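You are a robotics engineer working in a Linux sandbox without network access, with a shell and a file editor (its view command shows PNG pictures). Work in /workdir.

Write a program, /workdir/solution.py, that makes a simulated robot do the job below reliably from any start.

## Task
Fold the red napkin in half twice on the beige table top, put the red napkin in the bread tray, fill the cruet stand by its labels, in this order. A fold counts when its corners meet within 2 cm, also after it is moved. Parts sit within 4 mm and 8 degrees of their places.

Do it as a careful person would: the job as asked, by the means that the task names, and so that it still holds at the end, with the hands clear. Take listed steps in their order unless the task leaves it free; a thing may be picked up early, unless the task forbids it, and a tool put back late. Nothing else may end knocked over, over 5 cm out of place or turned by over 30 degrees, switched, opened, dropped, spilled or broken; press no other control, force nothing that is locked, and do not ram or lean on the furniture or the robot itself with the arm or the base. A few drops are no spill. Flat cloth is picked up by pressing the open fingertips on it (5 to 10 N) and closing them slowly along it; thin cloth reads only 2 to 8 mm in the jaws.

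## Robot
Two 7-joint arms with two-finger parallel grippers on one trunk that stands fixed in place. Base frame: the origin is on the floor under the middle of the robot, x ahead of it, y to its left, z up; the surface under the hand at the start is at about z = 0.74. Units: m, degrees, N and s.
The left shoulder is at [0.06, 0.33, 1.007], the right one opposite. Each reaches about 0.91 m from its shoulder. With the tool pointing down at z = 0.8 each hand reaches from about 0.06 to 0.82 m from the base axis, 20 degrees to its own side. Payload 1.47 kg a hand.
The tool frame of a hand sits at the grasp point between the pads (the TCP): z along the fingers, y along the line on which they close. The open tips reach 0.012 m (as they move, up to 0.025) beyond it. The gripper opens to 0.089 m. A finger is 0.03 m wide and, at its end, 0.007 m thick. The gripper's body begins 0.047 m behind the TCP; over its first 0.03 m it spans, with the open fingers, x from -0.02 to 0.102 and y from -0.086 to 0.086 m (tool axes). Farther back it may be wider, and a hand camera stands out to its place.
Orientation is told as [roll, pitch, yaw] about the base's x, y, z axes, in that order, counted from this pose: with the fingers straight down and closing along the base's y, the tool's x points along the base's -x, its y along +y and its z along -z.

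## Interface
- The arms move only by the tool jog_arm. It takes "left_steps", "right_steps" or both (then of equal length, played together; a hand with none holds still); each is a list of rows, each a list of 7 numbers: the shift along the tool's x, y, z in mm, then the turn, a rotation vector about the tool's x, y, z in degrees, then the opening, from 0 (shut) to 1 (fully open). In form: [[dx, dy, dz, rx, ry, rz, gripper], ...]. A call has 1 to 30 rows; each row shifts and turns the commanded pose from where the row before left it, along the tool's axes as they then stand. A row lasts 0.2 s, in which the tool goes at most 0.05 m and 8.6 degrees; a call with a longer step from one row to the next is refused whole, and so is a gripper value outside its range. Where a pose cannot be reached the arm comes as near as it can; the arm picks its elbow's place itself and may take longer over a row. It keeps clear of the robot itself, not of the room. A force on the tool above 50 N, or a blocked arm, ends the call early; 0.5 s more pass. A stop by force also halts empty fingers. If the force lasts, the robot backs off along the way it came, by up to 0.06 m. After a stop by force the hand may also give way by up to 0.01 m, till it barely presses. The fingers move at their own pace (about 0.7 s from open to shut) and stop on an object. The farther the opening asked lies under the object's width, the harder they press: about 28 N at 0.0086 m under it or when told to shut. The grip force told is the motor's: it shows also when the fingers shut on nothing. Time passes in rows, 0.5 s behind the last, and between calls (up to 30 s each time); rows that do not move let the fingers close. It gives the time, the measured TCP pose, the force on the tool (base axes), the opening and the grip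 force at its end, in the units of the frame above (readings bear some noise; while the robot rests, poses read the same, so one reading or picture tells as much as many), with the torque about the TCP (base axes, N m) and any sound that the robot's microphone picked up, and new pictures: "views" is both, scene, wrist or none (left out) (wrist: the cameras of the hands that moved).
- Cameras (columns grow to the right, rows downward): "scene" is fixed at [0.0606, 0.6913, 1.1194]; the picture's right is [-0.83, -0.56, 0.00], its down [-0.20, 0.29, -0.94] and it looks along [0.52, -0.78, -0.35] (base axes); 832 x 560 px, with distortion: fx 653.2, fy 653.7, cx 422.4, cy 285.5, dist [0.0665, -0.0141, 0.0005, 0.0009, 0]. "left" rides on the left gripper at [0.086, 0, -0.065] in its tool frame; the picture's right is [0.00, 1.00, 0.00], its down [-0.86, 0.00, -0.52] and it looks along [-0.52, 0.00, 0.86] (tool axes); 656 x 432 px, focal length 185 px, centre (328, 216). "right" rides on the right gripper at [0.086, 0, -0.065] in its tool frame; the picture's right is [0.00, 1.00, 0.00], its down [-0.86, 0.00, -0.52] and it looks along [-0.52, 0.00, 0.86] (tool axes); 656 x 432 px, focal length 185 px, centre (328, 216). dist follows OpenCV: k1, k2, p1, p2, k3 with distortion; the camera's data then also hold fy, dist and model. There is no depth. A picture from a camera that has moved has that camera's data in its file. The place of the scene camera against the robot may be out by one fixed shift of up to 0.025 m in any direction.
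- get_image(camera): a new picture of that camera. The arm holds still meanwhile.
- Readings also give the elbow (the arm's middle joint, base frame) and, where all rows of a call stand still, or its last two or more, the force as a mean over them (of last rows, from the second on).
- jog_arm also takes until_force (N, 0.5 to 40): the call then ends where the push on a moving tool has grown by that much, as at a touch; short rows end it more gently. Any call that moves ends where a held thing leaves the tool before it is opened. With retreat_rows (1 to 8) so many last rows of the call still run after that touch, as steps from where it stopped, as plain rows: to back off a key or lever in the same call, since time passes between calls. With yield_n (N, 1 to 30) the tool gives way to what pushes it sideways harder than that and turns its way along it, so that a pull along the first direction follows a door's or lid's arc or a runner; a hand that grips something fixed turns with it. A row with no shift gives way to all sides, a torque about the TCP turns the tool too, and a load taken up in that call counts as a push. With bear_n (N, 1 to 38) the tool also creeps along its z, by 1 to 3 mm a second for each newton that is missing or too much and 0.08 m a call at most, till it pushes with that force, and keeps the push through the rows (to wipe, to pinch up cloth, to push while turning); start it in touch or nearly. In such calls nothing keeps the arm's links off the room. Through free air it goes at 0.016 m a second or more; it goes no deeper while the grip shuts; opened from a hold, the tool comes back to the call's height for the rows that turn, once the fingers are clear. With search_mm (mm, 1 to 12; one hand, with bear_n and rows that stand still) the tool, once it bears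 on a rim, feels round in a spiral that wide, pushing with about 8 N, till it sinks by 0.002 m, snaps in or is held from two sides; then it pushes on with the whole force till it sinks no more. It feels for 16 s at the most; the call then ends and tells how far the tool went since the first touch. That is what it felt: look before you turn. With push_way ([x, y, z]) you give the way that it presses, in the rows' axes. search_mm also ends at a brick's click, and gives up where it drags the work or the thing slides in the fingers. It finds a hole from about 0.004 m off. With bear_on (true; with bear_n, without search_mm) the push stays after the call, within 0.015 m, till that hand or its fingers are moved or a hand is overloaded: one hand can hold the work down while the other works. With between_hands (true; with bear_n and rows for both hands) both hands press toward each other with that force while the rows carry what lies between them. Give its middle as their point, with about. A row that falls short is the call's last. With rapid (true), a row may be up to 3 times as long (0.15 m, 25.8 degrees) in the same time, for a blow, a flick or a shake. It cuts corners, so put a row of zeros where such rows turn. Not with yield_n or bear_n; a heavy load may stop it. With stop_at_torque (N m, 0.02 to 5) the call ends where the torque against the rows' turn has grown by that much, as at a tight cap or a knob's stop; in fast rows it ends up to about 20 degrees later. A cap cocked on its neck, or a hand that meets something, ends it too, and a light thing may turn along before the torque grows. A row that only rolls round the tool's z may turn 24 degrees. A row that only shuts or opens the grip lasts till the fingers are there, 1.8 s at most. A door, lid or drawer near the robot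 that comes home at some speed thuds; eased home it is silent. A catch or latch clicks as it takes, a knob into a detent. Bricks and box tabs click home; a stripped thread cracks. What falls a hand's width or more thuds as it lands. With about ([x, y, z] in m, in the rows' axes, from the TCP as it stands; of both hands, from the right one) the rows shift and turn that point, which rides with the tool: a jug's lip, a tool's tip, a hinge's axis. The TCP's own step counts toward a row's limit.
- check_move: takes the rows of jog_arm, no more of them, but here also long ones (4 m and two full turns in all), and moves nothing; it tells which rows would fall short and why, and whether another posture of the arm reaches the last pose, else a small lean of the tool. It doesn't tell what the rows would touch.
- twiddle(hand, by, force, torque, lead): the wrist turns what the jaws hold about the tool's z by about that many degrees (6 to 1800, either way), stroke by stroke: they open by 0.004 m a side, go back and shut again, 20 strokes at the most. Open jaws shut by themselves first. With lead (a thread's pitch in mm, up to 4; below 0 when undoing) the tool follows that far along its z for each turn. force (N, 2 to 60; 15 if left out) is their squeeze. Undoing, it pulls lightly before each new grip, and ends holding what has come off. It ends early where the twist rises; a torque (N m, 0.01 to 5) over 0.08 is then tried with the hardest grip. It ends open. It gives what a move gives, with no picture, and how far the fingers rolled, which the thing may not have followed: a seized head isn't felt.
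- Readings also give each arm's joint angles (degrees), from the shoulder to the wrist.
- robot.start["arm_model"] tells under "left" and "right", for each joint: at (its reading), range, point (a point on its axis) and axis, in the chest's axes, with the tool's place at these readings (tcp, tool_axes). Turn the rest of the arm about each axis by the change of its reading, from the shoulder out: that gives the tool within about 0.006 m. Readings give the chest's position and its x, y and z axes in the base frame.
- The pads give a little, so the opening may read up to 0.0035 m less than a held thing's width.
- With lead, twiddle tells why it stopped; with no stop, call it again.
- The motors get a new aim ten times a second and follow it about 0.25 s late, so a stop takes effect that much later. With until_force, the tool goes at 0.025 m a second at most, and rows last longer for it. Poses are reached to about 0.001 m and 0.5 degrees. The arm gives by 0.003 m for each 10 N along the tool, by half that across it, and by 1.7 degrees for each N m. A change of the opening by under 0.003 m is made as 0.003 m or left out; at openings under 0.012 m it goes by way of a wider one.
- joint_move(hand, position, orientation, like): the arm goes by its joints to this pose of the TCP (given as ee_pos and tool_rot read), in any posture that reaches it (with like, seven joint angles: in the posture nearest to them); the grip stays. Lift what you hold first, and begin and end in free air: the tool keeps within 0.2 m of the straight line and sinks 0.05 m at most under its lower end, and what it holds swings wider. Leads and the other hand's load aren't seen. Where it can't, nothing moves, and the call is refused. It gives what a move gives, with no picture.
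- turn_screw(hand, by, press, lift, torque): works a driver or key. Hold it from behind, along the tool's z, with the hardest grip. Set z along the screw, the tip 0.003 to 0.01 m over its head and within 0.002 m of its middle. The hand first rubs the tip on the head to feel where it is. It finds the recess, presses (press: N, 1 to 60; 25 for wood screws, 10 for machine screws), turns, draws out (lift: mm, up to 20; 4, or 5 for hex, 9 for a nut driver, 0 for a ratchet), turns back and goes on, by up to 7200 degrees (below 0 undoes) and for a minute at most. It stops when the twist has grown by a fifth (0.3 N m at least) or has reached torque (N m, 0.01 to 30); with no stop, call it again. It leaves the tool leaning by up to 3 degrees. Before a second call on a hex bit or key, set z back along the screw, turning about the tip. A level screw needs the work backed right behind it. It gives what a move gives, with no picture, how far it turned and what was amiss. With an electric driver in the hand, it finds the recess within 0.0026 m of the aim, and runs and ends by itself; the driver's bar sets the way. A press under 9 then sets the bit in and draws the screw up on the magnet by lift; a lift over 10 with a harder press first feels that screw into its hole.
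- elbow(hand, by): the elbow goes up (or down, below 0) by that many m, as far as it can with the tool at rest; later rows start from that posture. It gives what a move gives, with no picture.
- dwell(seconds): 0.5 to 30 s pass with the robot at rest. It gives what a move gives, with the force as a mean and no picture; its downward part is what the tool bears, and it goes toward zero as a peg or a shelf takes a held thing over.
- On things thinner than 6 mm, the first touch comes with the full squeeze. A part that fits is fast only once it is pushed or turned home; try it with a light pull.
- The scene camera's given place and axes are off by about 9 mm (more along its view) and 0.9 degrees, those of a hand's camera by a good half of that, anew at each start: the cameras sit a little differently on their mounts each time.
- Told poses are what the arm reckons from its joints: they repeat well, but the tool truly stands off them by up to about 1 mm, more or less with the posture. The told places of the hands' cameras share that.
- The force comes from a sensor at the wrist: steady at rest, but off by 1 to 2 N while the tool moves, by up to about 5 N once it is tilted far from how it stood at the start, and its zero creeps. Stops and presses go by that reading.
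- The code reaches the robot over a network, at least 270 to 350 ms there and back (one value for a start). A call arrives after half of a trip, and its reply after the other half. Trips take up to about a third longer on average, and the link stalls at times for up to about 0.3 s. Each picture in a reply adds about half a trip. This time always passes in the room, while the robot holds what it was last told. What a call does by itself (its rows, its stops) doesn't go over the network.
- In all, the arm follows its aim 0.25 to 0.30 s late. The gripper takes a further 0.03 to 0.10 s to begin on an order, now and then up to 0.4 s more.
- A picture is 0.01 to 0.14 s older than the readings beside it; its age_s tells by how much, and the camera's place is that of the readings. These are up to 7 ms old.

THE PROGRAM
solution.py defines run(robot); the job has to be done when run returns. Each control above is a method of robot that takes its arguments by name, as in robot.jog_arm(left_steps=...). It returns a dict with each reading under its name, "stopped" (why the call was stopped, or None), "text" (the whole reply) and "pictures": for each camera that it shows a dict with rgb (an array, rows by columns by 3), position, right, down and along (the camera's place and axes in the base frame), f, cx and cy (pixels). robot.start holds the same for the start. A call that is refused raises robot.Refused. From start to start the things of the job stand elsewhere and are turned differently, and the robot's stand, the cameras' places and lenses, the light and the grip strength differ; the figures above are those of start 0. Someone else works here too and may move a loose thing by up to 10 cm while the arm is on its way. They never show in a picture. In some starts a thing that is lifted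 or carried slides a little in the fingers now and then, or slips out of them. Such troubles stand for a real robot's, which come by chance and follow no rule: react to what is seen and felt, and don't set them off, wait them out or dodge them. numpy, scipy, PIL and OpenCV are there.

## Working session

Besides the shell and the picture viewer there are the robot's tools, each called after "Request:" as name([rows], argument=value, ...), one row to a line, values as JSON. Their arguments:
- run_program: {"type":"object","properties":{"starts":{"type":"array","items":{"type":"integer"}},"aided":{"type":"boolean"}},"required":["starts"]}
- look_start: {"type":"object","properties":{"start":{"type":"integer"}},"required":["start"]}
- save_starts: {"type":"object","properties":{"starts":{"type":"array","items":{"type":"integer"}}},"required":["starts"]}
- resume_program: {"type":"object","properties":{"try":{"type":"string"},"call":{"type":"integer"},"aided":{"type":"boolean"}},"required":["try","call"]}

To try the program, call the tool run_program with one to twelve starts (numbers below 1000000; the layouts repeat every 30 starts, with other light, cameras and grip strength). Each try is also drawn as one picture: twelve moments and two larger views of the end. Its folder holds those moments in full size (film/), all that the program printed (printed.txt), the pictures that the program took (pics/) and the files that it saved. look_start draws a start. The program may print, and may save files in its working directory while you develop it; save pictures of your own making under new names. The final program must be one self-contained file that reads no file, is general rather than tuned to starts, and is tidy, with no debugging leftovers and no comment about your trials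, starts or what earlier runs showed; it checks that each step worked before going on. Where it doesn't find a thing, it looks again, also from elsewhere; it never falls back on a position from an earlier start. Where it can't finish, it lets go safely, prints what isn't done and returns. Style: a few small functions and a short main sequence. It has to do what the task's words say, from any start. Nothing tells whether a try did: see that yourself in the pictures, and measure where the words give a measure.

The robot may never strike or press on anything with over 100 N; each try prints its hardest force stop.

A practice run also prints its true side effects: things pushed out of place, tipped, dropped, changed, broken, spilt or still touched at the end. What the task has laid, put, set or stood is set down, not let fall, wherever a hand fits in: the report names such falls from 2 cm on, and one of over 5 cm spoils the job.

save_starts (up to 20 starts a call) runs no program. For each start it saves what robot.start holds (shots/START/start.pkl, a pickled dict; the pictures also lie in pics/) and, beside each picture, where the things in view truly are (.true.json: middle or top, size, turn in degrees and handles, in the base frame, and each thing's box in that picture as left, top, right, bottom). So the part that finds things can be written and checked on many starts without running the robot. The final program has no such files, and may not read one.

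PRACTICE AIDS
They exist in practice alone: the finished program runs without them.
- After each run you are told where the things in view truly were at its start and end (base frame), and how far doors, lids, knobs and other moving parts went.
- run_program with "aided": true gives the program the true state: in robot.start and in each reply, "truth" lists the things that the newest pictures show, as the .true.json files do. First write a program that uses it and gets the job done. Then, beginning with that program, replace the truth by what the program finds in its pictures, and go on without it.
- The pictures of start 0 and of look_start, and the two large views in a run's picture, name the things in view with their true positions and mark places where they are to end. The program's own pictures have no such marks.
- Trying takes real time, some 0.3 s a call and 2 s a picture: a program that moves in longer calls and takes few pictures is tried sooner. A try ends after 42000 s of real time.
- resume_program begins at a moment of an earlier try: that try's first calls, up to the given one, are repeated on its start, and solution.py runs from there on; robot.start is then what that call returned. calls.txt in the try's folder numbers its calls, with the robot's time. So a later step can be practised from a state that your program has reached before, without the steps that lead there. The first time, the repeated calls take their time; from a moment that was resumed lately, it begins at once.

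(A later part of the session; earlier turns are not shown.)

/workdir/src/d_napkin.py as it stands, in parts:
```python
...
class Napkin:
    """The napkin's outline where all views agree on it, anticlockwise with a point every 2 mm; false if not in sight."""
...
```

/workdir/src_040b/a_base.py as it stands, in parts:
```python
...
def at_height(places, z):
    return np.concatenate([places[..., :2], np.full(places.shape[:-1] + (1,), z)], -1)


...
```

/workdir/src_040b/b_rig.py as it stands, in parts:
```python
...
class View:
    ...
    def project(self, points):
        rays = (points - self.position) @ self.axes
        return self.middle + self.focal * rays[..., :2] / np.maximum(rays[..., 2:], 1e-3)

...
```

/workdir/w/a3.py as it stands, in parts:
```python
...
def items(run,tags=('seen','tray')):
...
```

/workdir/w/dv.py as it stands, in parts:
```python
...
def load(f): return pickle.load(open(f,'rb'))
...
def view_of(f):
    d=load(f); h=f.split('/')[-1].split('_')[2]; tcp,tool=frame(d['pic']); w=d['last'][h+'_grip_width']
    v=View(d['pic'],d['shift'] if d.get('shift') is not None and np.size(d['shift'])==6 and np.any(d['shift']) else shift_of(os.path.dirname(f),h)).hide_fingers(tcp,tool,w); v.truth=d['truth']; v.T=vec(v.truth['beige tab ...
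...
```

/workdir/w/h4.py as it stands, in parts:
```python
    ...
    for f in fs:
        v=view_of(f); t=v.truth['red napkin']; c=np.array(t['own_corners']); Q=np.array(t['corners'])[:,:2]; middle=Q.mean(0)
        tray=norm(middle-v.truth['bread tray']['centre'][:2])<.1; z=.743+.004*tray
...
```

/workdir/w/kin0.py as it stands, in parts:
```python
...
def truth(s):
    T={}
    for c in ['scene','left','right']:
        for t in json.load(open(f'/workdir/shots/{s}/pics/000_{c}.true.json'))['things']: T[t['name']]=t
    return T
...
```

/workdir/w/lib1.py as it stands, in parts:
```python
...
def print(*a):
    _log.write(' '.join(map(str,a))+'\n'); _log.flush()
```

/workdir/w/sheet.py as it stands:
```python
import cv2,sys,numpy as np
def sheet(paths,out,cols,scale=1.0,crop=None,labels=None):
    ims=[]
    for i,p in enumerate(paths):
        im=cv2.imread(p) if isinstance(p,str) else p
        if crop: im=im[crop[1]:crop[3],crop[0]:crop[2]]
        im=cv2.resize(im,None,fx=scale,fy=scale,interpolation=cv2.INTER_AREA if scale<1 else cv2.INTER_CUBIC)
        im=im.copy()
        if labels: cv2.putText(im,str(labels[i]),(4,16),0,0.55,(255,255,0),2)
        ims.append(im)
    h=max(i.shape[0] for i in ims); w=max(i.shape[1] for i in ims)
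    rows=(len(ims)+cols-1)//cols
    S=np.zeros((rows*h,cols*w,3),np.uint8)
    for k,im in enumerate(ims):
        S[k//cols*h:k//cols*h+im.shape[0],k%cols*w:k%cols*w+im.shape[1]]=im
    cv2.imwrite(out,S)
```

```bash
cd /workdir; cat w/l1.py | head -30; grep -h -B1 "  fallen" runs/041_*/log.txt | grep -v '^--' | cut -c1-150 | head -40; sed -n 110,215p src/b_rig.py
```

```text
exec(open('/workdir/w/dv.py').read())
CASES=[]
for r,name in (('040_start911','herbs'),('040_start919','salt'),('040_start900','pepper'),('040_start905','salt'),('032_start695','herbs'),('030_start633','salt')):
    fs=[f for f in sorted(glob.glob(f'runs/{r}/shot_*survey*.pkl')) if load(f)['truth'].get(NM[name],{}).get('tilt',0)>60]
    if not fs: print(r,'none'); continue
    tags=sorted({f.split('_')[-1] for f in fs},key=lambda t:int(t[6:-4]))
    for tag in {tags[0],tags[-1]}: CASES.append((r,name,[f for f in fs if f.endswith(tag)]))
if __name__=='__main__':
  ims=[]; done=set()
  for r,name,fs in CASES:
    t=load(fs[-1])['truth'][NM[name]]; print(r,len(fs),t)
    if r in done: continue
    done.add(r)
    vs=sorted((view_of(f) for f in fs[:6]),key=lambda v:norm(v.position-t['centre']))[:4]
    for v in vs:
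        p=v.project(vec(t['centre'])); im=cv2.getRectSubPix(v.rgb[...,::-1].astype(np.uint8),(100,70),tuple(map(float,p))); ims.append(cv2.resize(im,None,fx=3,fy=3,interpolation=cv2.INTER_CUBIC))
  sheet(ims,'w/a.jpg',4)
  cruet salt [ 0.846 -0.327  0.74 ] 1.14
  fallen salt [  0.824   0.089 -98.   ] 0.77 err [-20.9 416.2] tilt 0 z [0.74, 0.802]
  cruet pepper [ 0.789 -0.123  0.74 ] 1.15
  fallen pepper [ 0.69   0.088 88.   ] 0.41 err [-98.1 206.6] tilt 0 z [0.74, 0.802]
  cruet salt [ 0.671 -0.358  0.74 ] 1.06
  fallen salt [ 0.478 -0.391 -3.   ] 0.77 err [-188.6  -33.6] tilt 0 z [0.74, 0.802]
  cruet salt [ 0.671 -0.358  0.74 ] 1.11
  fallen salt [  0.783  -0.016 100.   ] 0.77 err [116.5 341.1] tilt 0 z [0.74, 0.802]
        arm = self.arms[hand]
        return vec(tcp, wrap(spin, bearing(tcp - arm.shoulder) + arm.sign * self.joints(hand)[6]), lean)

    def picture(self, hand):
        return self.robot.get_image(camera=hand)["pictures"][hand]

    def look(self, hand):
        view = View(self.picture(hand), self.mounts[hand])
        return view.hide_fingers(self.pose(hand)[:3], self.tool(hand), self.width(hand))

    def move(self, ways, step=0.04, **options):
        """Take each hand along straight lines through its waypoints; returns why it stopped early, if it did.

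        A waypoint may give: to (the pose or its first part), by (a shift), z, spin, lean, opening, rows.
        """
        ways = {hand: way if isinstance(way, list) else [way] for hand, way in ways.items()}
        paths = {hand: [vec(self.pose(hand), self.opening[hand])] for hand in ways}
        for points in itertools.zip_longest(*ways.values(), fillvalue={}):
            goals = [waypoint(path[-1], point) for path, point in zip(paths.values(), points)]
            spans = [goal - path[-1] for path, goal in zip(paths.values(), goals)]
            count = max([p.get("rows", 1) for p in points] + [norm(s[:3]) / step for s in spans]
                        + [(abs(s[3]) + norm(s[4:6])) / 8 for s in spans])
            for path, goal in zip(paths.values(), goals):
                path.extend(np.linspace(path[-1], goal, int(np.ceil(count)) + 1)[1:])
        rows = {hand: as_rows(np.array(path)) for hand, path in paths.items()}
        for first in range(0, len(next(iter(rows.values()))), 30):
            part = {hand: rows[hand][first:first + 30] for hand in rows}
            stopped = self.call("jog_arm", **{hand + "_steps": part[hand] for hand in part}, **options)
            self.opening.update({hand: part[hand][-1][6] * OPEN for hand in part})
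            if stopped:
                return stopped
            slack = 0.03 if "bear_n" in options else 0.012
            if any(norm(self.pose(hand)[:3] - paths[hand][first + len(part[hand])][:3]) > slack for hand in part):
                log('SHORT', [(h, self.pose(h), paths[h][-1]) for h in part])
                return "fell short"
        return None

    def swing(self, hand, joints, halvings=2):
        """Go straight to a posture by the joints, in shorter legs if the robot refuses."""
        tcp, tool = self.arms[hand].forward(joints[None])[:2]
        angles = Rotation.from_matrix(tool[0] @ DOWN).as_euler("xyz", degrees=True)
        try:
            return self.call("joint_move", hand=hand, position=tcp[0].tolist(), orientation=angles.tolist(),
                             like=joints.tolist())
        except self.robot.Refused:
            if not halvings:
                return "refused"
        return self.swing(hand, (self.joints(hand) + joints) / 2, halvings - 1) or self.swing(hand, joints, halvings - 1)

    def go_to(self, hand, joints):
        """Bring a raised hand to a posture, round the furniture and the other arm."""
        other = other_hand(hand)
        for _ in range(4):
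            if np.abs(joints - self.joints(hand)).max() < 3:
                return
            centres, radii = self.arms[other].balls(self.joints(other)[None])
            boxes = [box(centre, (0, 0, 0), rounding=radius) for centre, radius in zip(centres[0], radii) if radius > 0.025]
            if self.table is not None:
                boxes += furniture(self.table) + [box(vec(self.table, TABLE_Z), (0.38, 0.36, 0.1))]
            if not any(self.swing(hand, stop) for stop in self.arms[hand].route(self.joints(hand), joints, boxes)):
                return
            if norm(self.pose(hand)[:3] - self.pose(other)[:3]) < 0.3:
                self.move({other: dict(by=(0, 0.08 * self.arms[other].sign, 0.02))}, step=0.02)
            else:
                self.move({hand: dict(by=(0, 0.03 * np.sign(0.05 - self.pose(hand)[1]), 0.03))})
        raise Failed(f"the {hand} arm finds no way")

    def travel(self, hand, pose):
        """Go to a pose through free air, with the elbow as square as the furniture allows."""
        arm, swings = self.arms[hand], vec(0, -20, -40)
        joints, reached = arm.inverse(np.tile(arm.in_reach(pose), (3, 1)), swings)
        room = np.minimum(arm.clearance(joints, OPEN, [] if self.table is None else furniture(self.table)), 0.03)
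        self.go_to(hand, joints[np.where(reached, room + 1e-4 * swings, -1).argmax()])

    def travel_both(self, poses):
        """Move both hands, first the one whose goal is farther from the other hand."""
        for hand in sorted(HANDS, key=lambda hand: -norm(poses[hand][:3] - self.pose(other_hand(hand))[:3])):
            self.travel(hand, poses[hand])

    def rest(self, hand):
        """Bring a raised hand to its resting place, out of the other one's way."""
        if hand == "left":
            self.travel(hand, vec(0.28, 0.42, 1.1, 20, 0, 0))
        else:
            self.go_to(hand, FOLDED)


def other_hand(hand):
    return HANDS[hand == "left"]


def waypoint(state, point):
    """The pose and opening that a waypoint asks for, starting from state."""
    state = state.copy()
    for key, first in (("to", 0), ("z", 2), ("spin", 3), ("lean", 4), ("opening", 6)):
        if key in point:
            state[first:first + np.size(point[key])] = point[key]
    state[:3] += point.get("by", 0)
    return state


def as_rows(path):
    tools = tool_axes(path)
    shifts = (np.diff(path[:, :3], axis=0)[:, None] @ tools[:-1])[:, 0]
    turns = Rotation.from_matrix(tools[:-1].mT @ tools[1:]).as_rotvec(degrees=True)
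    return np.c_[1000 * shifts, turns, np.clip(path[1:, 6] / OPEN, 0, 1)].tolist()
```

```bash
cd /workdir; cat > w/h7.py <<'E'
exec(open('w/dv.py').read())
ims=[]
for f in ('041_start935/shot_185','040_start915/shot_*','041_start946/shot_*','040_start907/shot_*'):
    f=sorted(glob.glob(f'runs/{f}_left_inspect.pkl'))[-1]; v=view_of(f); Q=np.array(v.truth['red napkin']['corners']); n=Napkin([v],Q.mean(0)[:2],.747)
    im=v.rgb[...,::-1].astype(np.uint8).copy(); cv2.polylines(im,[v.project(at_height(n.outline,.747)).astype(np.int32)],True,(0,255,0)); cv2.putText(im,'%.3f'%n.area,(5,20),0,.6,(0,255,255)); ims.append(im)
sheet(ims,'w/a.jpg',2)
E
python3 w/h7.py
```

```text
(no output)
```

View /workdir/w/a.jpg

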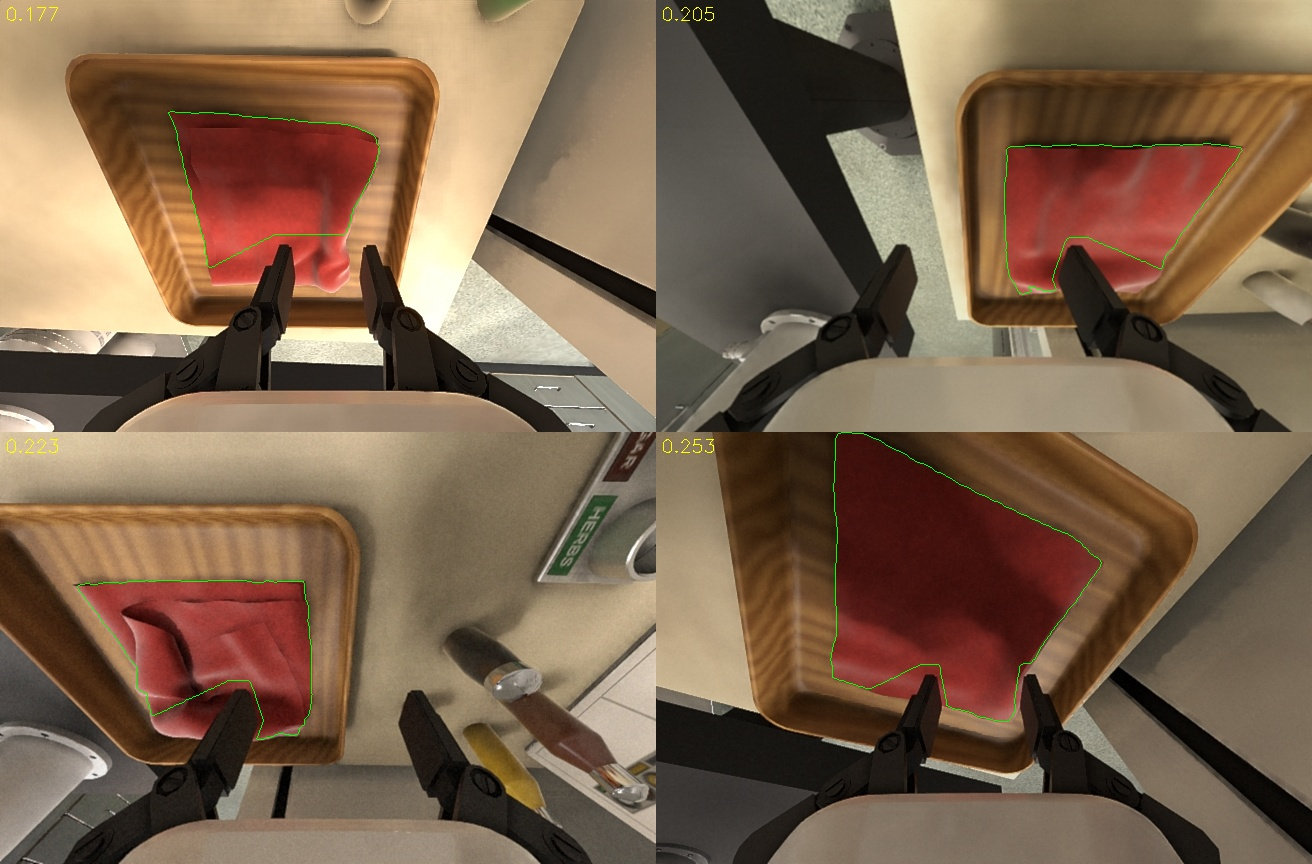

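```bash
cd /workdir; tail -8 runs/041_start935/log.txt | cut -c1-260; sed -n 180,188p runs/041_start935/calls.txt | cut -c1-200; grep -B3 "^GAP" runs/040_start907/log.txt | tail -5 | cut -c1-260; grep -c SHORT runs/04[01]_*/log.txt | tr '\n' ' '; grep -h "STOP" runs/04[01]_*/log.txt | cut -d' ' -f5-14 | sed 's/[0-9.]\+/N/g' | sort | uniq -c | sort -rn | head
```

```text
ST tgrip 21 [[43.0, 607.0, 749.0], [60.0, 613.0, 748.0], [62.0, 608.0, 741.0], [55.0, 611.0, 741.0]] top 33 Q [[55.0, 442.0, 741.0], [-72.0, 468.0, 747.0], [-94.0, 595.0, 753.0], [60.0, 613.0, 748.0]]
ST laid 20 [[-221.0, 571.0, 753.0], [-210.0, 584.0, 752.0], [-209.0, 580.0, 746.0], [-208.0, 584.0, 745.0]] top 43 Q [[-186.0, 418.0, 746.0], [-307.0, 415.0, 752.0], [-342.0, 554.0, 774.0], [-208.0, 584.0, 745.0]]
SHORT [('left', array([ 0.521, -0.246,  0.835,  3.126,  7.467,  0.806]), array([ 0.62 , -0.174,  0.821, 92.85 ,  5.943, -5.355,  0.089]))]
SHORT [('left', array([ 0.519, -0.245,  0.856,  3.127,  7.667,  0.817]), array([ 0.521, -0.246,  0.9  ,  3.126,  7.467,  0.806,  0.089]))]
GAP 320 0.17858886718749997
ST seen 18 [[-163.0, 591.0, 753.0], [-151.0, 602.0, 752.0], [-151.0, 597.0, 746.0], [-151.0, 601.0, 745.0]] top 33 Q [[-142.0, 434.0, 745.0], [-294.0, 437.0, 748.0], [-313.0, 584.0, 746.0], [-151.0, 602.0, 752.0]]
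ST end 18 [[-163.0, 591.0, 753.0], [-151.0, 602.0, 752.0], [-151.0, 597.0, 746.0], [-151.0, 601.0, 745.0]] top 33 Q [[-142.0, 434.0, 745.0], [-294.0, 437.0, 748.0], [-313.0, 584.0, 746.0], [-151.0, 602.0, 752.0]]
FINISH t 396.3 wall 1378
180 382.7 s get_image
181 388.5 s jog_arm
182 391.7 s jog_arm
183 393.3 s jog_arm
184 394.3 s jog_arm
185 394.6 s get_image
186 396.3 s jog_arm
--
ST laid 5 [[330.0, -234.0, 750.0], [329.0, -235.0, 746.0], [330.0, -235.0, 745.0], [329.0, -236.0, 745.0]] top 45 Q [[330.0, -234.0, 750.0], [334.0, -392.0, 763.0], [467.0, -400.0, 774.0], [496.0, -248.0, 746.0]]
SHORT [('left', array([ 0.451, -0.297,  0.79 ,  5.193,  8.175,  0.643]), array([ 0.453, -0.298,  0.842,  5.264,  8.211,  0.258,  0.04 ]))]
SHORT [('left', array([ 0.427, -0.285,  0.807, 26.694,  5.9  ,  0.512]), array([ 0.349, -0.246,  0.82 , 94.95 ,  0.   ,  0.   ,  0.089]))]
GAP 5 [[-3.0, -3.0], [-4.0, -2.0], [0.0, 0.0]] 0.253 0.003
runs/040_start900/log.txt:0 runs/040_start901/log.txt:0 runs/040_start902/log.txt:0 runs/040_start905/log.txt:1 runs/040_start907/log.txt:3 runs/040_start911/log.txt:1 runs/040_start913/log.txt:1 runs/040_start915/log.txt:0 runs/040_start916/log.txt:1 runs/040_start919/log.txt:0 runs/040_start922/log.txt:14 runs/040_start923/log.txt:0 runs/041_start930/log.txt:0 runs/041_start934/log.txt:0 runs/041_start935/log.txt:2 runs/041_start937/log.txt:1 runs/041_start941/log.txt:1 runs/041_start943/log.txt:0 runs/041_start946/log.txt:0 runs/041_start948/log.txt:0 runs/041_start952/log.txt:2 runs/041_start955/log.txt:0 runs/041_start956/log.txt:0 runs/041_start959/log.txt:0     199 STOP stopped in row N (right hand): the force on
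     68 STOP stopped in row N (left hand): the force on
     14 STOP stopped in row N (left hand): the held thing
     12 STOP stopped in row N (right hand): the held thing
      3 STOP stopped in row N (right hand): the arm was
```

```bash
cd /workdir; cat src/a_base.py
```

```text
"""Fold the napkin in half twice, lay it in the bread tray, then fill the cruet stand.

Lengths are in metres and angles in degrees, in the base frame. A hand's pose is
(x, y, z, spin, lean_x, lean_y): spin is the bearing of the camera side of the hand, and
lean is how far the fingers point towards +x and +y instead of straight down.
"""
import itertools
from collections import namedtuple

import cv2
import numpy as np
from scipy.ndimage import gaussian_filter1d, map_coordinates, maximum_filter1d, minimum_filter1d
from scipy.optimize import least_squares, linear_sum_assignment
from scipy.spatial.transform import Rotation

HANDS = ("left", "right")
TABLE_Z = 0.74
OPEN, FINGERTIP = 0.0887, 0.024
UP, DOWN = np.array([0.0, 0.0, 1.0]), np.diag([-1.0, 1.0, -1.0])


class Failed(Exception):
    """A step could not be finished."""


# ---------------------------------------------------------------- geometry

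def vec(*parts):
    return np.hstack(parts).astype(float)


def norm(v):
    return np.linalg.norm(v, axis=-1)


def unit(v):
    return v / np.maximum(norm(v), 1e-9)[..., None]


def heading(angle):
    return np.stack([np.cos(np.radians(angle)), np.sin(np.radians(angle))], -1)


def bearing(v):
    return np.degrees(np.arctan2(v[..., 1], v[..., 0]))


def left_of(v):
    return np.stack([-v[..., 1], v[..., 0]], -1)


def wrap(angle, middle=0, period=360):
    return (angle - middle + period / 2) % period + middle - period / 2


def grid(*ranges):
    return np.stack(np.meshgrid(*ranges, indexing="ij"), -1).reshape(-1, len(ranges))


def at_height(places, z):
    return np.concatenate([places[..., :2], np.full(places.shape[:-1] + (1,), z)], -1)


def turned(rotvec):
    return Rotation.from_rotvec(np.reshape(rotvec, (-1, 3)), degrees=True).as_matrix().reshape(np.shape(rotvec) + (3,))


def turned_by(ways, angle):
    return heading(bearing(ways) + angle)


def tool_axes(pose):
    """The tool's x, y and z as columns, for one pose or many."""
    spin, lean_x, lean_y = np.moveaxis(pose[..., 3:6], -1, 0)
    return (turned(np.stack([lean_y, -lean_x, 0 * spin], -1))
            @ turned(np.stack([0 * spin, 0 * spin, spin + 180], -1)) @ DOWN)


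def box(centre, half, rotvec=(0, 0, 0), rounding=0.0):
    return vec(centre), vec(half), turned(rotvec), rounding


def distance_to(points, boxes):
    """Signed distance from each point to the nearest box."""
    nearest = np.full(points.shape[:-1], 1.0)
    for centre, half, axes, rounding in boxes:
        out = np.abs((points - centre) @ axes) - half
        nearest = np.minimum(nearest, norm(np.maximum(out, 0)) + np.minimum(out.max(-1), 0) - rounding)
    return nearest


def room_for(centres, radii, boxes):
    """Least distance from a set of balls to the boxes."""
    return (distance_to(centres, boxes) - radii).min(-1)


# ---------------------------------------------------------------- kinematics

FOLDED = vec(30, -45, 0, 90, 0, 135, 90)


class Arm:
    """Kinematics and bulk of one arm; every method works on many postures at once."""

    def __init__(self, start, hand):
        model, chest = start["arm_model"][hand], vec(start["chest position"])
        self.sign = 1 if hand == "left" else -1
        self.points, self.axes = np.array(model["point"]) + chest, unit(np.array(model["axis"]))
        self.tcp, self.tool = model["tcp"] + chest, np.array(model["tool_axes"]).T
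        self.zero, self.limits = vec(model["at"]), np.array(model["range"]) + [6, -6]
        self.shoulder = self.points[0]

    def forward(self, joints):
        """TCP, tool axes, and the point and axis of each joint."""
        rot, shift = np.tile(np.eye(3), (len(joints), 1, 1)), np.zeros((len(joints), 3))
        points, axes = [], []
        for point, axis, angle in zip(self.points, self.axes, (joints - self.zero).T):
            points.append(rot @ point + shift)
            axes.append(rot @ axis)
            rot = rot @ turned(np.outer(angle, axis))
            shift = points[-1] - rot @ point
        return rot @ self.tcp + shift, rot @ self.tool, np.stack(points, 1), np.stack(axes, 1)

    def inverse(self, poses, swing):
        """Joint angles with the third one held at swing, and whether they reach the poses."""
        outward, goal = bearing(poses[:, :2] - self.shoulder[:2]), tool_axes(poses)
        joints = np.tile(vec(0, 15, 0, 95, 0, 60, 0), (len(poses), 1))
        joints[:, 2] = swing
        joints[:, 0] = -self.sign * outward - 0.7 * joints[:, 2]
        joints[:, 6] = self.sign * (poses[:, 3] - outward)
        for _ in range(25):
            tcp, tool, points, axes = self.forward(joints)
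            error = np.c_[poses[:, :3] - tcp, 0.3 * Rotation.from_matrix(goal @ tool.mT).as_rotvec()]
            slopes = np.concatenate([np.cross(axes, tcp[:, None] - points), 0.3 * axes], 2)
            slopes[:, 2] = 0
            step = np.degrees(slopes @ np.linalg.solve(slopes.mT @ slopes + 2e-4 * np.eye(6), error[..., None]))[..., 0]
            joints = np.clip(joints + step / np.maximum(1, norm(step) / 30)[:, None], *self.limits.T)
        return joints, (norm(error) < 0.001) & (joints[:, 3] > 30) & (joints[:, 5] > 8)

    def in_reach(self, pose):
        """The pose with the least further lean about the fingertips that the arm needs; low down, both tips stay level."""
        angles, radial = vec(0, 8, -8, 15, -15, 22, -22, 30, -30, 38, -38, 45, -45), unit(pose[:2] - self.shoulder[:2])
        leans = np.concatenate([np.outer(angles[:7 if pose[2] < 0.79 else 0], heading(pose[3])), np.outer(angles, radial)])
        poses = pose + np.c_[np.zeros((len(leans), 4)), leans]
        tools = tool_axes(poses)
        poses[:, :3] += 0.015 * np.abs(tools[:, 2:, 0]) * UP - FINGERTIP * (tools[..., 2] + UP)
        return poses[self.inverse(poses, 0)[1].argmax()]

    def balls(self, joints, opening=OPEN):
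        """Centres and radii of balls that cover the arm, with a margin, and its hand."""
        tcp, tool, points, axes = self.forward(joints)
        elbow, wrist = points[:, 3], points[:, 5]
        knee = wrist - axes[:, 4] * ((wrist - elbow) * axes[:, 4]).sum(1, keepdims=True)
        spine = np.stack([elbow, knee, 0.7 * knee + 0.3 * wrist, 0.4 * knee + 0.6 * wrist, wrist], 1)
        links = np.concatenate([spine, spine - 0.08 * axes[:, [3, 3, 3, 5, 5]], points[:, 6:]], 1)
        hand, radii = hand_balls(tcp, tool, opening)
        return np.concatenate([links, hand], 1), np.r_[np.full(links.shape[1], 0.066), radii]

    def clearance(self, joints, opening, boxes):
        return room_for(*self.balls(joints, opening), boxes)

    def route(self, start, goal, boxes):
        """Postures that lead to goal: straight there, or by way of others where that gives more room."""
        stops = np.array([start, goal, np.r_[goal[:6], start[6]], np.r_[start[:6], goal[6]]]
                         + [vec(base, *FOLDED[1:]) for base in (start[0], FOLDED[0])]
                         + [vec(40, -15, 0, 120, 0, 75, roll) for roll in (start[6], goal[6])])
        legs = np.linspace(stops[:, None] + 0 * stops, stops + 0 * stops[:, None], 12)
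        lack = np.maximum(0.02 - self.clearance(legs.reshape(-1, 7), OPEN, boxes), 0).reshape(legs.shape[:3])
        cost = 1 + np.abs(legs[-1] - legs[0]).max(-1) / 90 + 10 * lack.sum(0) + 300 * np.maximum(np.diff(lack, axis=0), 0).sum(0)
        ways = [(0, *between, 1) for count in range(3) for between in itertools.permutations(range(2, len(stops)), count)]
        return stops[list(min(ways, key=lambda way: cost[way[:-1], way[1:]].sum())[1:])]


def hand_balls(tcp, tool, opening):
    """Centres and radii of balls that cover a hand with its camera."""
    finger = [(x, side * (opening / 2 + y), z, r) for x in (-0.011, 0.011) for side in (-1, 1)
              for y, z, r in ((0.004, 0.02, 0.005), (0.004, 0.005, 0.005), (0.018, -0.018, 0.011),
                              (0.025, -0.035, 0.012), (0.03, -0.052, 0.012))]
    body = [(0, y, z, 0.04) for y in (-0.022, 0.022) for z in (-0.105, -0.14)]
    balls = np.array(finger + body + [(0.086, 0, -0.07, 0.03), (0.06, 0, -0.11, 0.02)])
    return tcp[..., None, :] + balls[:, :3] @ tool.mT, balls[:, 3]


def furniture(table):
    """Keep-out zones round the table's middle: the cabinet, its handle, the mixer and the leaflet."""
    middle = vec(table, TABLE_Z)
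    return [box(middle + (0.25, -0.895, 0), (0.5, 0.5, 2)), box(middle + (-0.28, -0.92, 0), (0.04, 0.5, 0.52)),
            box(middle + (-0.1, 0.75, 0), (0.25, 0.3, 0.2)),
            box(middle + (0.235, 0.035, 0.124), (0.17, 0.285, 0.01), (0, -54, 0))]
```

```bash
cd /workdir; for r in 041_start935 040_start907 041_start937 041_start941 041_start952 040_start905 040_start911 040_start913 040_start916; do echo == $r; grep -B2 SHORT runs/$r/log.txt | grep -v "^ST\|NAP\|^--" | cut -c1-230; done; python3 - <<'E'
exec(open('w/dv.py').read())
for f in ('runs/041_start935/shot_185_left_inspect.pkl',sorted(glob.glob('runs/040_start907/shot_*_left_inspect.pkl'))[-1]):
    d=load(f); print({k:v for k,v in d['last'].items() if k.startswith('left') or k in('text',)})
E
```

```text
== 041_start935
SHORT [('left', array([ 0.521, -0.246,  0.835,  3.126,  7.467,  0.806]), array([ 0.62 , -0.174,  0.821, 92.85 ,  5.943, -5.355,  0.089]))]
SHORT [('left', array([ 0.519, -0.245,  0.856,  3.127,  7.667,  0.817]), array([ 0.521, -0.246,  0.9  ,  3.126,  7.467,  0.806,  0.089]))]
== 040_start907
SHORT [('left', array([ 0.451, -0.297,  0.79 ,  5.193,  8.175,  0.643]), array([ 0.453, -0.298,  0.842,  5.264,  8.211,  0.258,  0.04 ]))]
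SHORT [('left', array([ 0.427, -0.285,  0.807, 26.694,  5.9  ,  0.512]), array([ 0.349, -0.246,  0.82 , 94.95 ,  0.   ,  0.   ,  0.089]))]
DONE x 5 259.3
SHORT [('left', array([ 0.427, -0.285,  0.92 , 26.69 ,  5.945,  0.422]), array([ 0.427, -0.286,  1.   , 26.694,  5.9  ,  0.512,  0.089]))]
== 041_start937
SHORT [('left', array([ 0.447, -0.295,  0.788,  4.754,  7.608,  1.431]), array([ 0.449, -0.296,  0.842,  4.841,  7.722,  1.252,  0.04 ]))]
== 041_start941
SHORT [('left', array([ 0.436, -0.286,  0.8  , -9.498,  0.411,  0.641]), array([ 0.437, -0.287,  0.841, -9.598,  0.413,  0.64 ,  0.04 ]))]
== 041_start952
#246 t611.8 wall1789 pinched left [ 0.639  0.338  0.783 15.801 -0.084 -0.439] q [ -2.  34.   1. 101.  -0.  44.  15.] F [-0.7, -0.6, 0.0] w 0.0032
#246 t611.8 wall1789 pinched right [ 0.351  0.252  0.78  15.9    0.178 -0.261] q [57. 48.  9. 78. -9. 55. 52.] F [0.8, -0.4, 0.5] w 0.0036
SHORT [('left', array([ 0.387,  0.412,  0.769, 90.5  ,  0.501, -0.096]), array([ 0.385,  0.413,  0.769, 90.   ,  0.   ,  0.   ,  0.   ])), ('right', array([ 0.402,  0.109,  0.799, 89.591,  2.103,  0.485]), array([ 0.385,  0.106,  
#258 t648.9 wall1956 laid left [ 0.633  0.413  0.769 90.2    0.1    0.1  ] q [ -2.  36.  -7. 102.   6.  43.  78.] F [-0.5, -0.6, 0.1] w 0.0036
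#258 t648.9 wall1956 laid right [  0.633   0.107   0.769 -90.     -0.1     0.4  ] q [ 39.  72.  -5.  37.   6.  72. 126.] F [0.1, -0.4, 0.1] w 0.0025
SHORT [('left', array([ 0.641,  0.413,  0.808, 90.2  ,  0.1  ,  0.1  ]), array([ 0.642,  0.414,  0.837, 90.2  ,  0.1  ,  0.1  ,  0.04 ])), ('right', array([  0.638,   0.107,   0.786, -90.   ,   0.   ,   0.5  ]), array([  0.638,   
== 040_start905
SHORT [('left', array([ 0.524, -0.251,  0.79 ,  4.179,  8.   ,  0.286]), array([ 0.526, -0.251,  0.842,  4.072,  8.108,  0.179,  0.04 ]))]
== 040_start911
SHORT [('left', array([ 0.439, -0.287,  0.787, -9.6  ,  0.132,  0.181]), array([ 0.441, -0.288,  0.841, -9.6  ,  0.493, -0.083,  0.04 ]))]
== 040_start913
DONE x 19 1711.9
SHORT [('left', array([ 0.518, -0.192,  0.959, 91.6  ,  0.106, -0.197]), array([ 0.518, -0.194,  1.   , 91.6  ,  0.006, -0.2  ,  0.089]))]
== 040_start916
#374 t1011.5 wall2629 laid left [ 0.262  0.296  0.772 90.142  0.231 21.901] q [ -7. -24.  40. 175.  -8.  34. 126.] F [1.0, 0.3, 0.4] w 0.0021
#374 t1011.5 wall2629 laid right [ 0.262  0.04   0.768 90.099  0.199  0.3  ] q [ 21.  17.  39. 139. -21.  30. -13.] F [0.6, 0.6, 0.9] w 0.0021
SHORT [('left', array([ 0.244,  0.299,  0.833, 90.061,  0.167, 21.9  ]), array([ 0.255,  0.29 ,  0.84 , 90.243,  1.25 , 20.807,  0.04 ])), ('right', array([ 0.243,  0.04 ,  0.832, 90.099,  0.299,  0.301]), array([ 0.245,  0.041,  
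{'text': "time: 394.3\nleft_ee_pos: [0.5211, -0.2463, 0.835]\nleft_tool_rot: [-0.4, 7.5, -176.9]\nleft_wrist_force: [0.6, 0.4, -0.4]\nleft_moment: [-0.06, 0.06, -0.01]\nleft_grip_width: 0.0432\nleft_grip_force: 0.1\nleft_joint angles: [54.3, 73.1, -4.4, 24.4, -2.3, 78.7, 56.7]\nleft_elbow: [0.2359, 0.092, 1.042]\nleft hand out of reach, approached as far as the arm can: row 1 (row 1: the arm is stretched; short by 0.01 m and 7.0 degrees)\nright_ee_pos: [0.1411, -0.2833, 1.3018]\nright_tool_rot: [0.0, 0.1, 120.0]\nright_wrist_force: [0.1, 0.0, 0.3]\nright_moment: [0.0, 0.02, 0.0]\nright_grip_width: 0.0452\nright_grip_force: 0.1\nright_joint angles: [31.1, -44.9, -0.1, 89.9, -0.3, 135.0, 90.8]\nright_elbow: [-0.085, -0.418, 1.2522]\nleft joints allow a turn about the tool's z of: [230.0, -120.0]\nchest position: [0.0002, 0.0001, 1.0068]\nchest axes: [[1.0, 0.0, 0.0], [0.0, 1.0, 0.0], [0.0, 0.0, 1.0]]", 'left_ee_pos': [0.5211, -0.2463, 0.835], 'left_tool_rot': [-0.4, 7.5, -176.9], 'left_wrist_force': [0.6, 0.4, -0.4], 'left_moment': [-0.06, 0.06, -0.01], 'left_grip_width': 0.0432, 'left_grip_force': 0.1, 'left_joint angles': [54.3, 73.1, -4.4, 24.4, -2.3, 78.7, 56.7], 'left_elbow': [0.2359, 0.092, 1.042], 'left hand out of reach, approached as far as the arm can': 'row 1 (row 1: the arm is stretched; short by 0.01 m and 7.0 degrees)', "left joints allow a turn about the tool's z of": [230.0, -120.0]}
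{'text': "time: 257.1\nleft_ee_pos: [0.4274, -0.2854, 0.8072]\nleft_tool_rot: [2.2, 5.5, -153.2]\nleft_wrist_force: [-0.5, 0.2, 0.3]\nleft_moment: [-0.02, -0.07, -0.01]\nleft_grip_width: 0.0557\nleft_grip_force: 0.0\nleft_joint angles: [60.5, 90.4, -6.5, -3.7, 1.2, 90.8, 87.5]\nleft_elbow: [0.2091, 0.078, 0.953]\nleft hand out of reach, approached as far as the arm can: row 4 (row 4: joint 4 at its end (1 is at the shoulder); short by 0.01 m and 6.0 degrees)\nright_ee_pos: [0.1408, -0.2829, 1.3015]\nright_tool_rot: [0.1, -0.1, 120.1]\nright_wrist_force: [0.2, 0.0, -0.4]\nright_moment: [0.01, 0.04, 0.0]\nright_grip_width: 0.0452\nright_grip_force: 0.1\nright_joint angles: [30.9, -44.9, -0.2, 89.9, -0.1, 135.1, 90.6]\nright_elbow: [-0.0849, -0.4169, 1.2521]\nleft joints allow a turn about the tool's z of: [260.0, -80.0]\nchest position: [-0.0001, 0.0001, 1.007]\nchest axes: [[1.0, 0.0, 0.0], [0.0, 1.0, 0.0], [0.0, 0.0, 1.0]]", 'left_ee_pos': [0.4274, -0.2854, 0.8072], 'left_tool_rot': [2.2, 5.5, -153.2], 'left_wrist_force': [-0.5, 0.2, 0.3], 'left_moment': [-0.02, -0.07, -0.01], 'left_grip_width': 0.0557, 'left_grip_force': 0.0, 'left_joint angles': [60.5, 90.4, -6.5, -3.7, 1.2, 90.8, 87.5], 'left_elbow': [0.2091, 0.078, 0.953], 'left hand out of reach, approached as far as the arm can': 'row 4 (row 4: joint 4 at its end (1 is at the shoulder); short by 0.01 m and 6.0 degrees)', "left joints allow a turn about the tool's z of": [260.0, -80.0]}
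```

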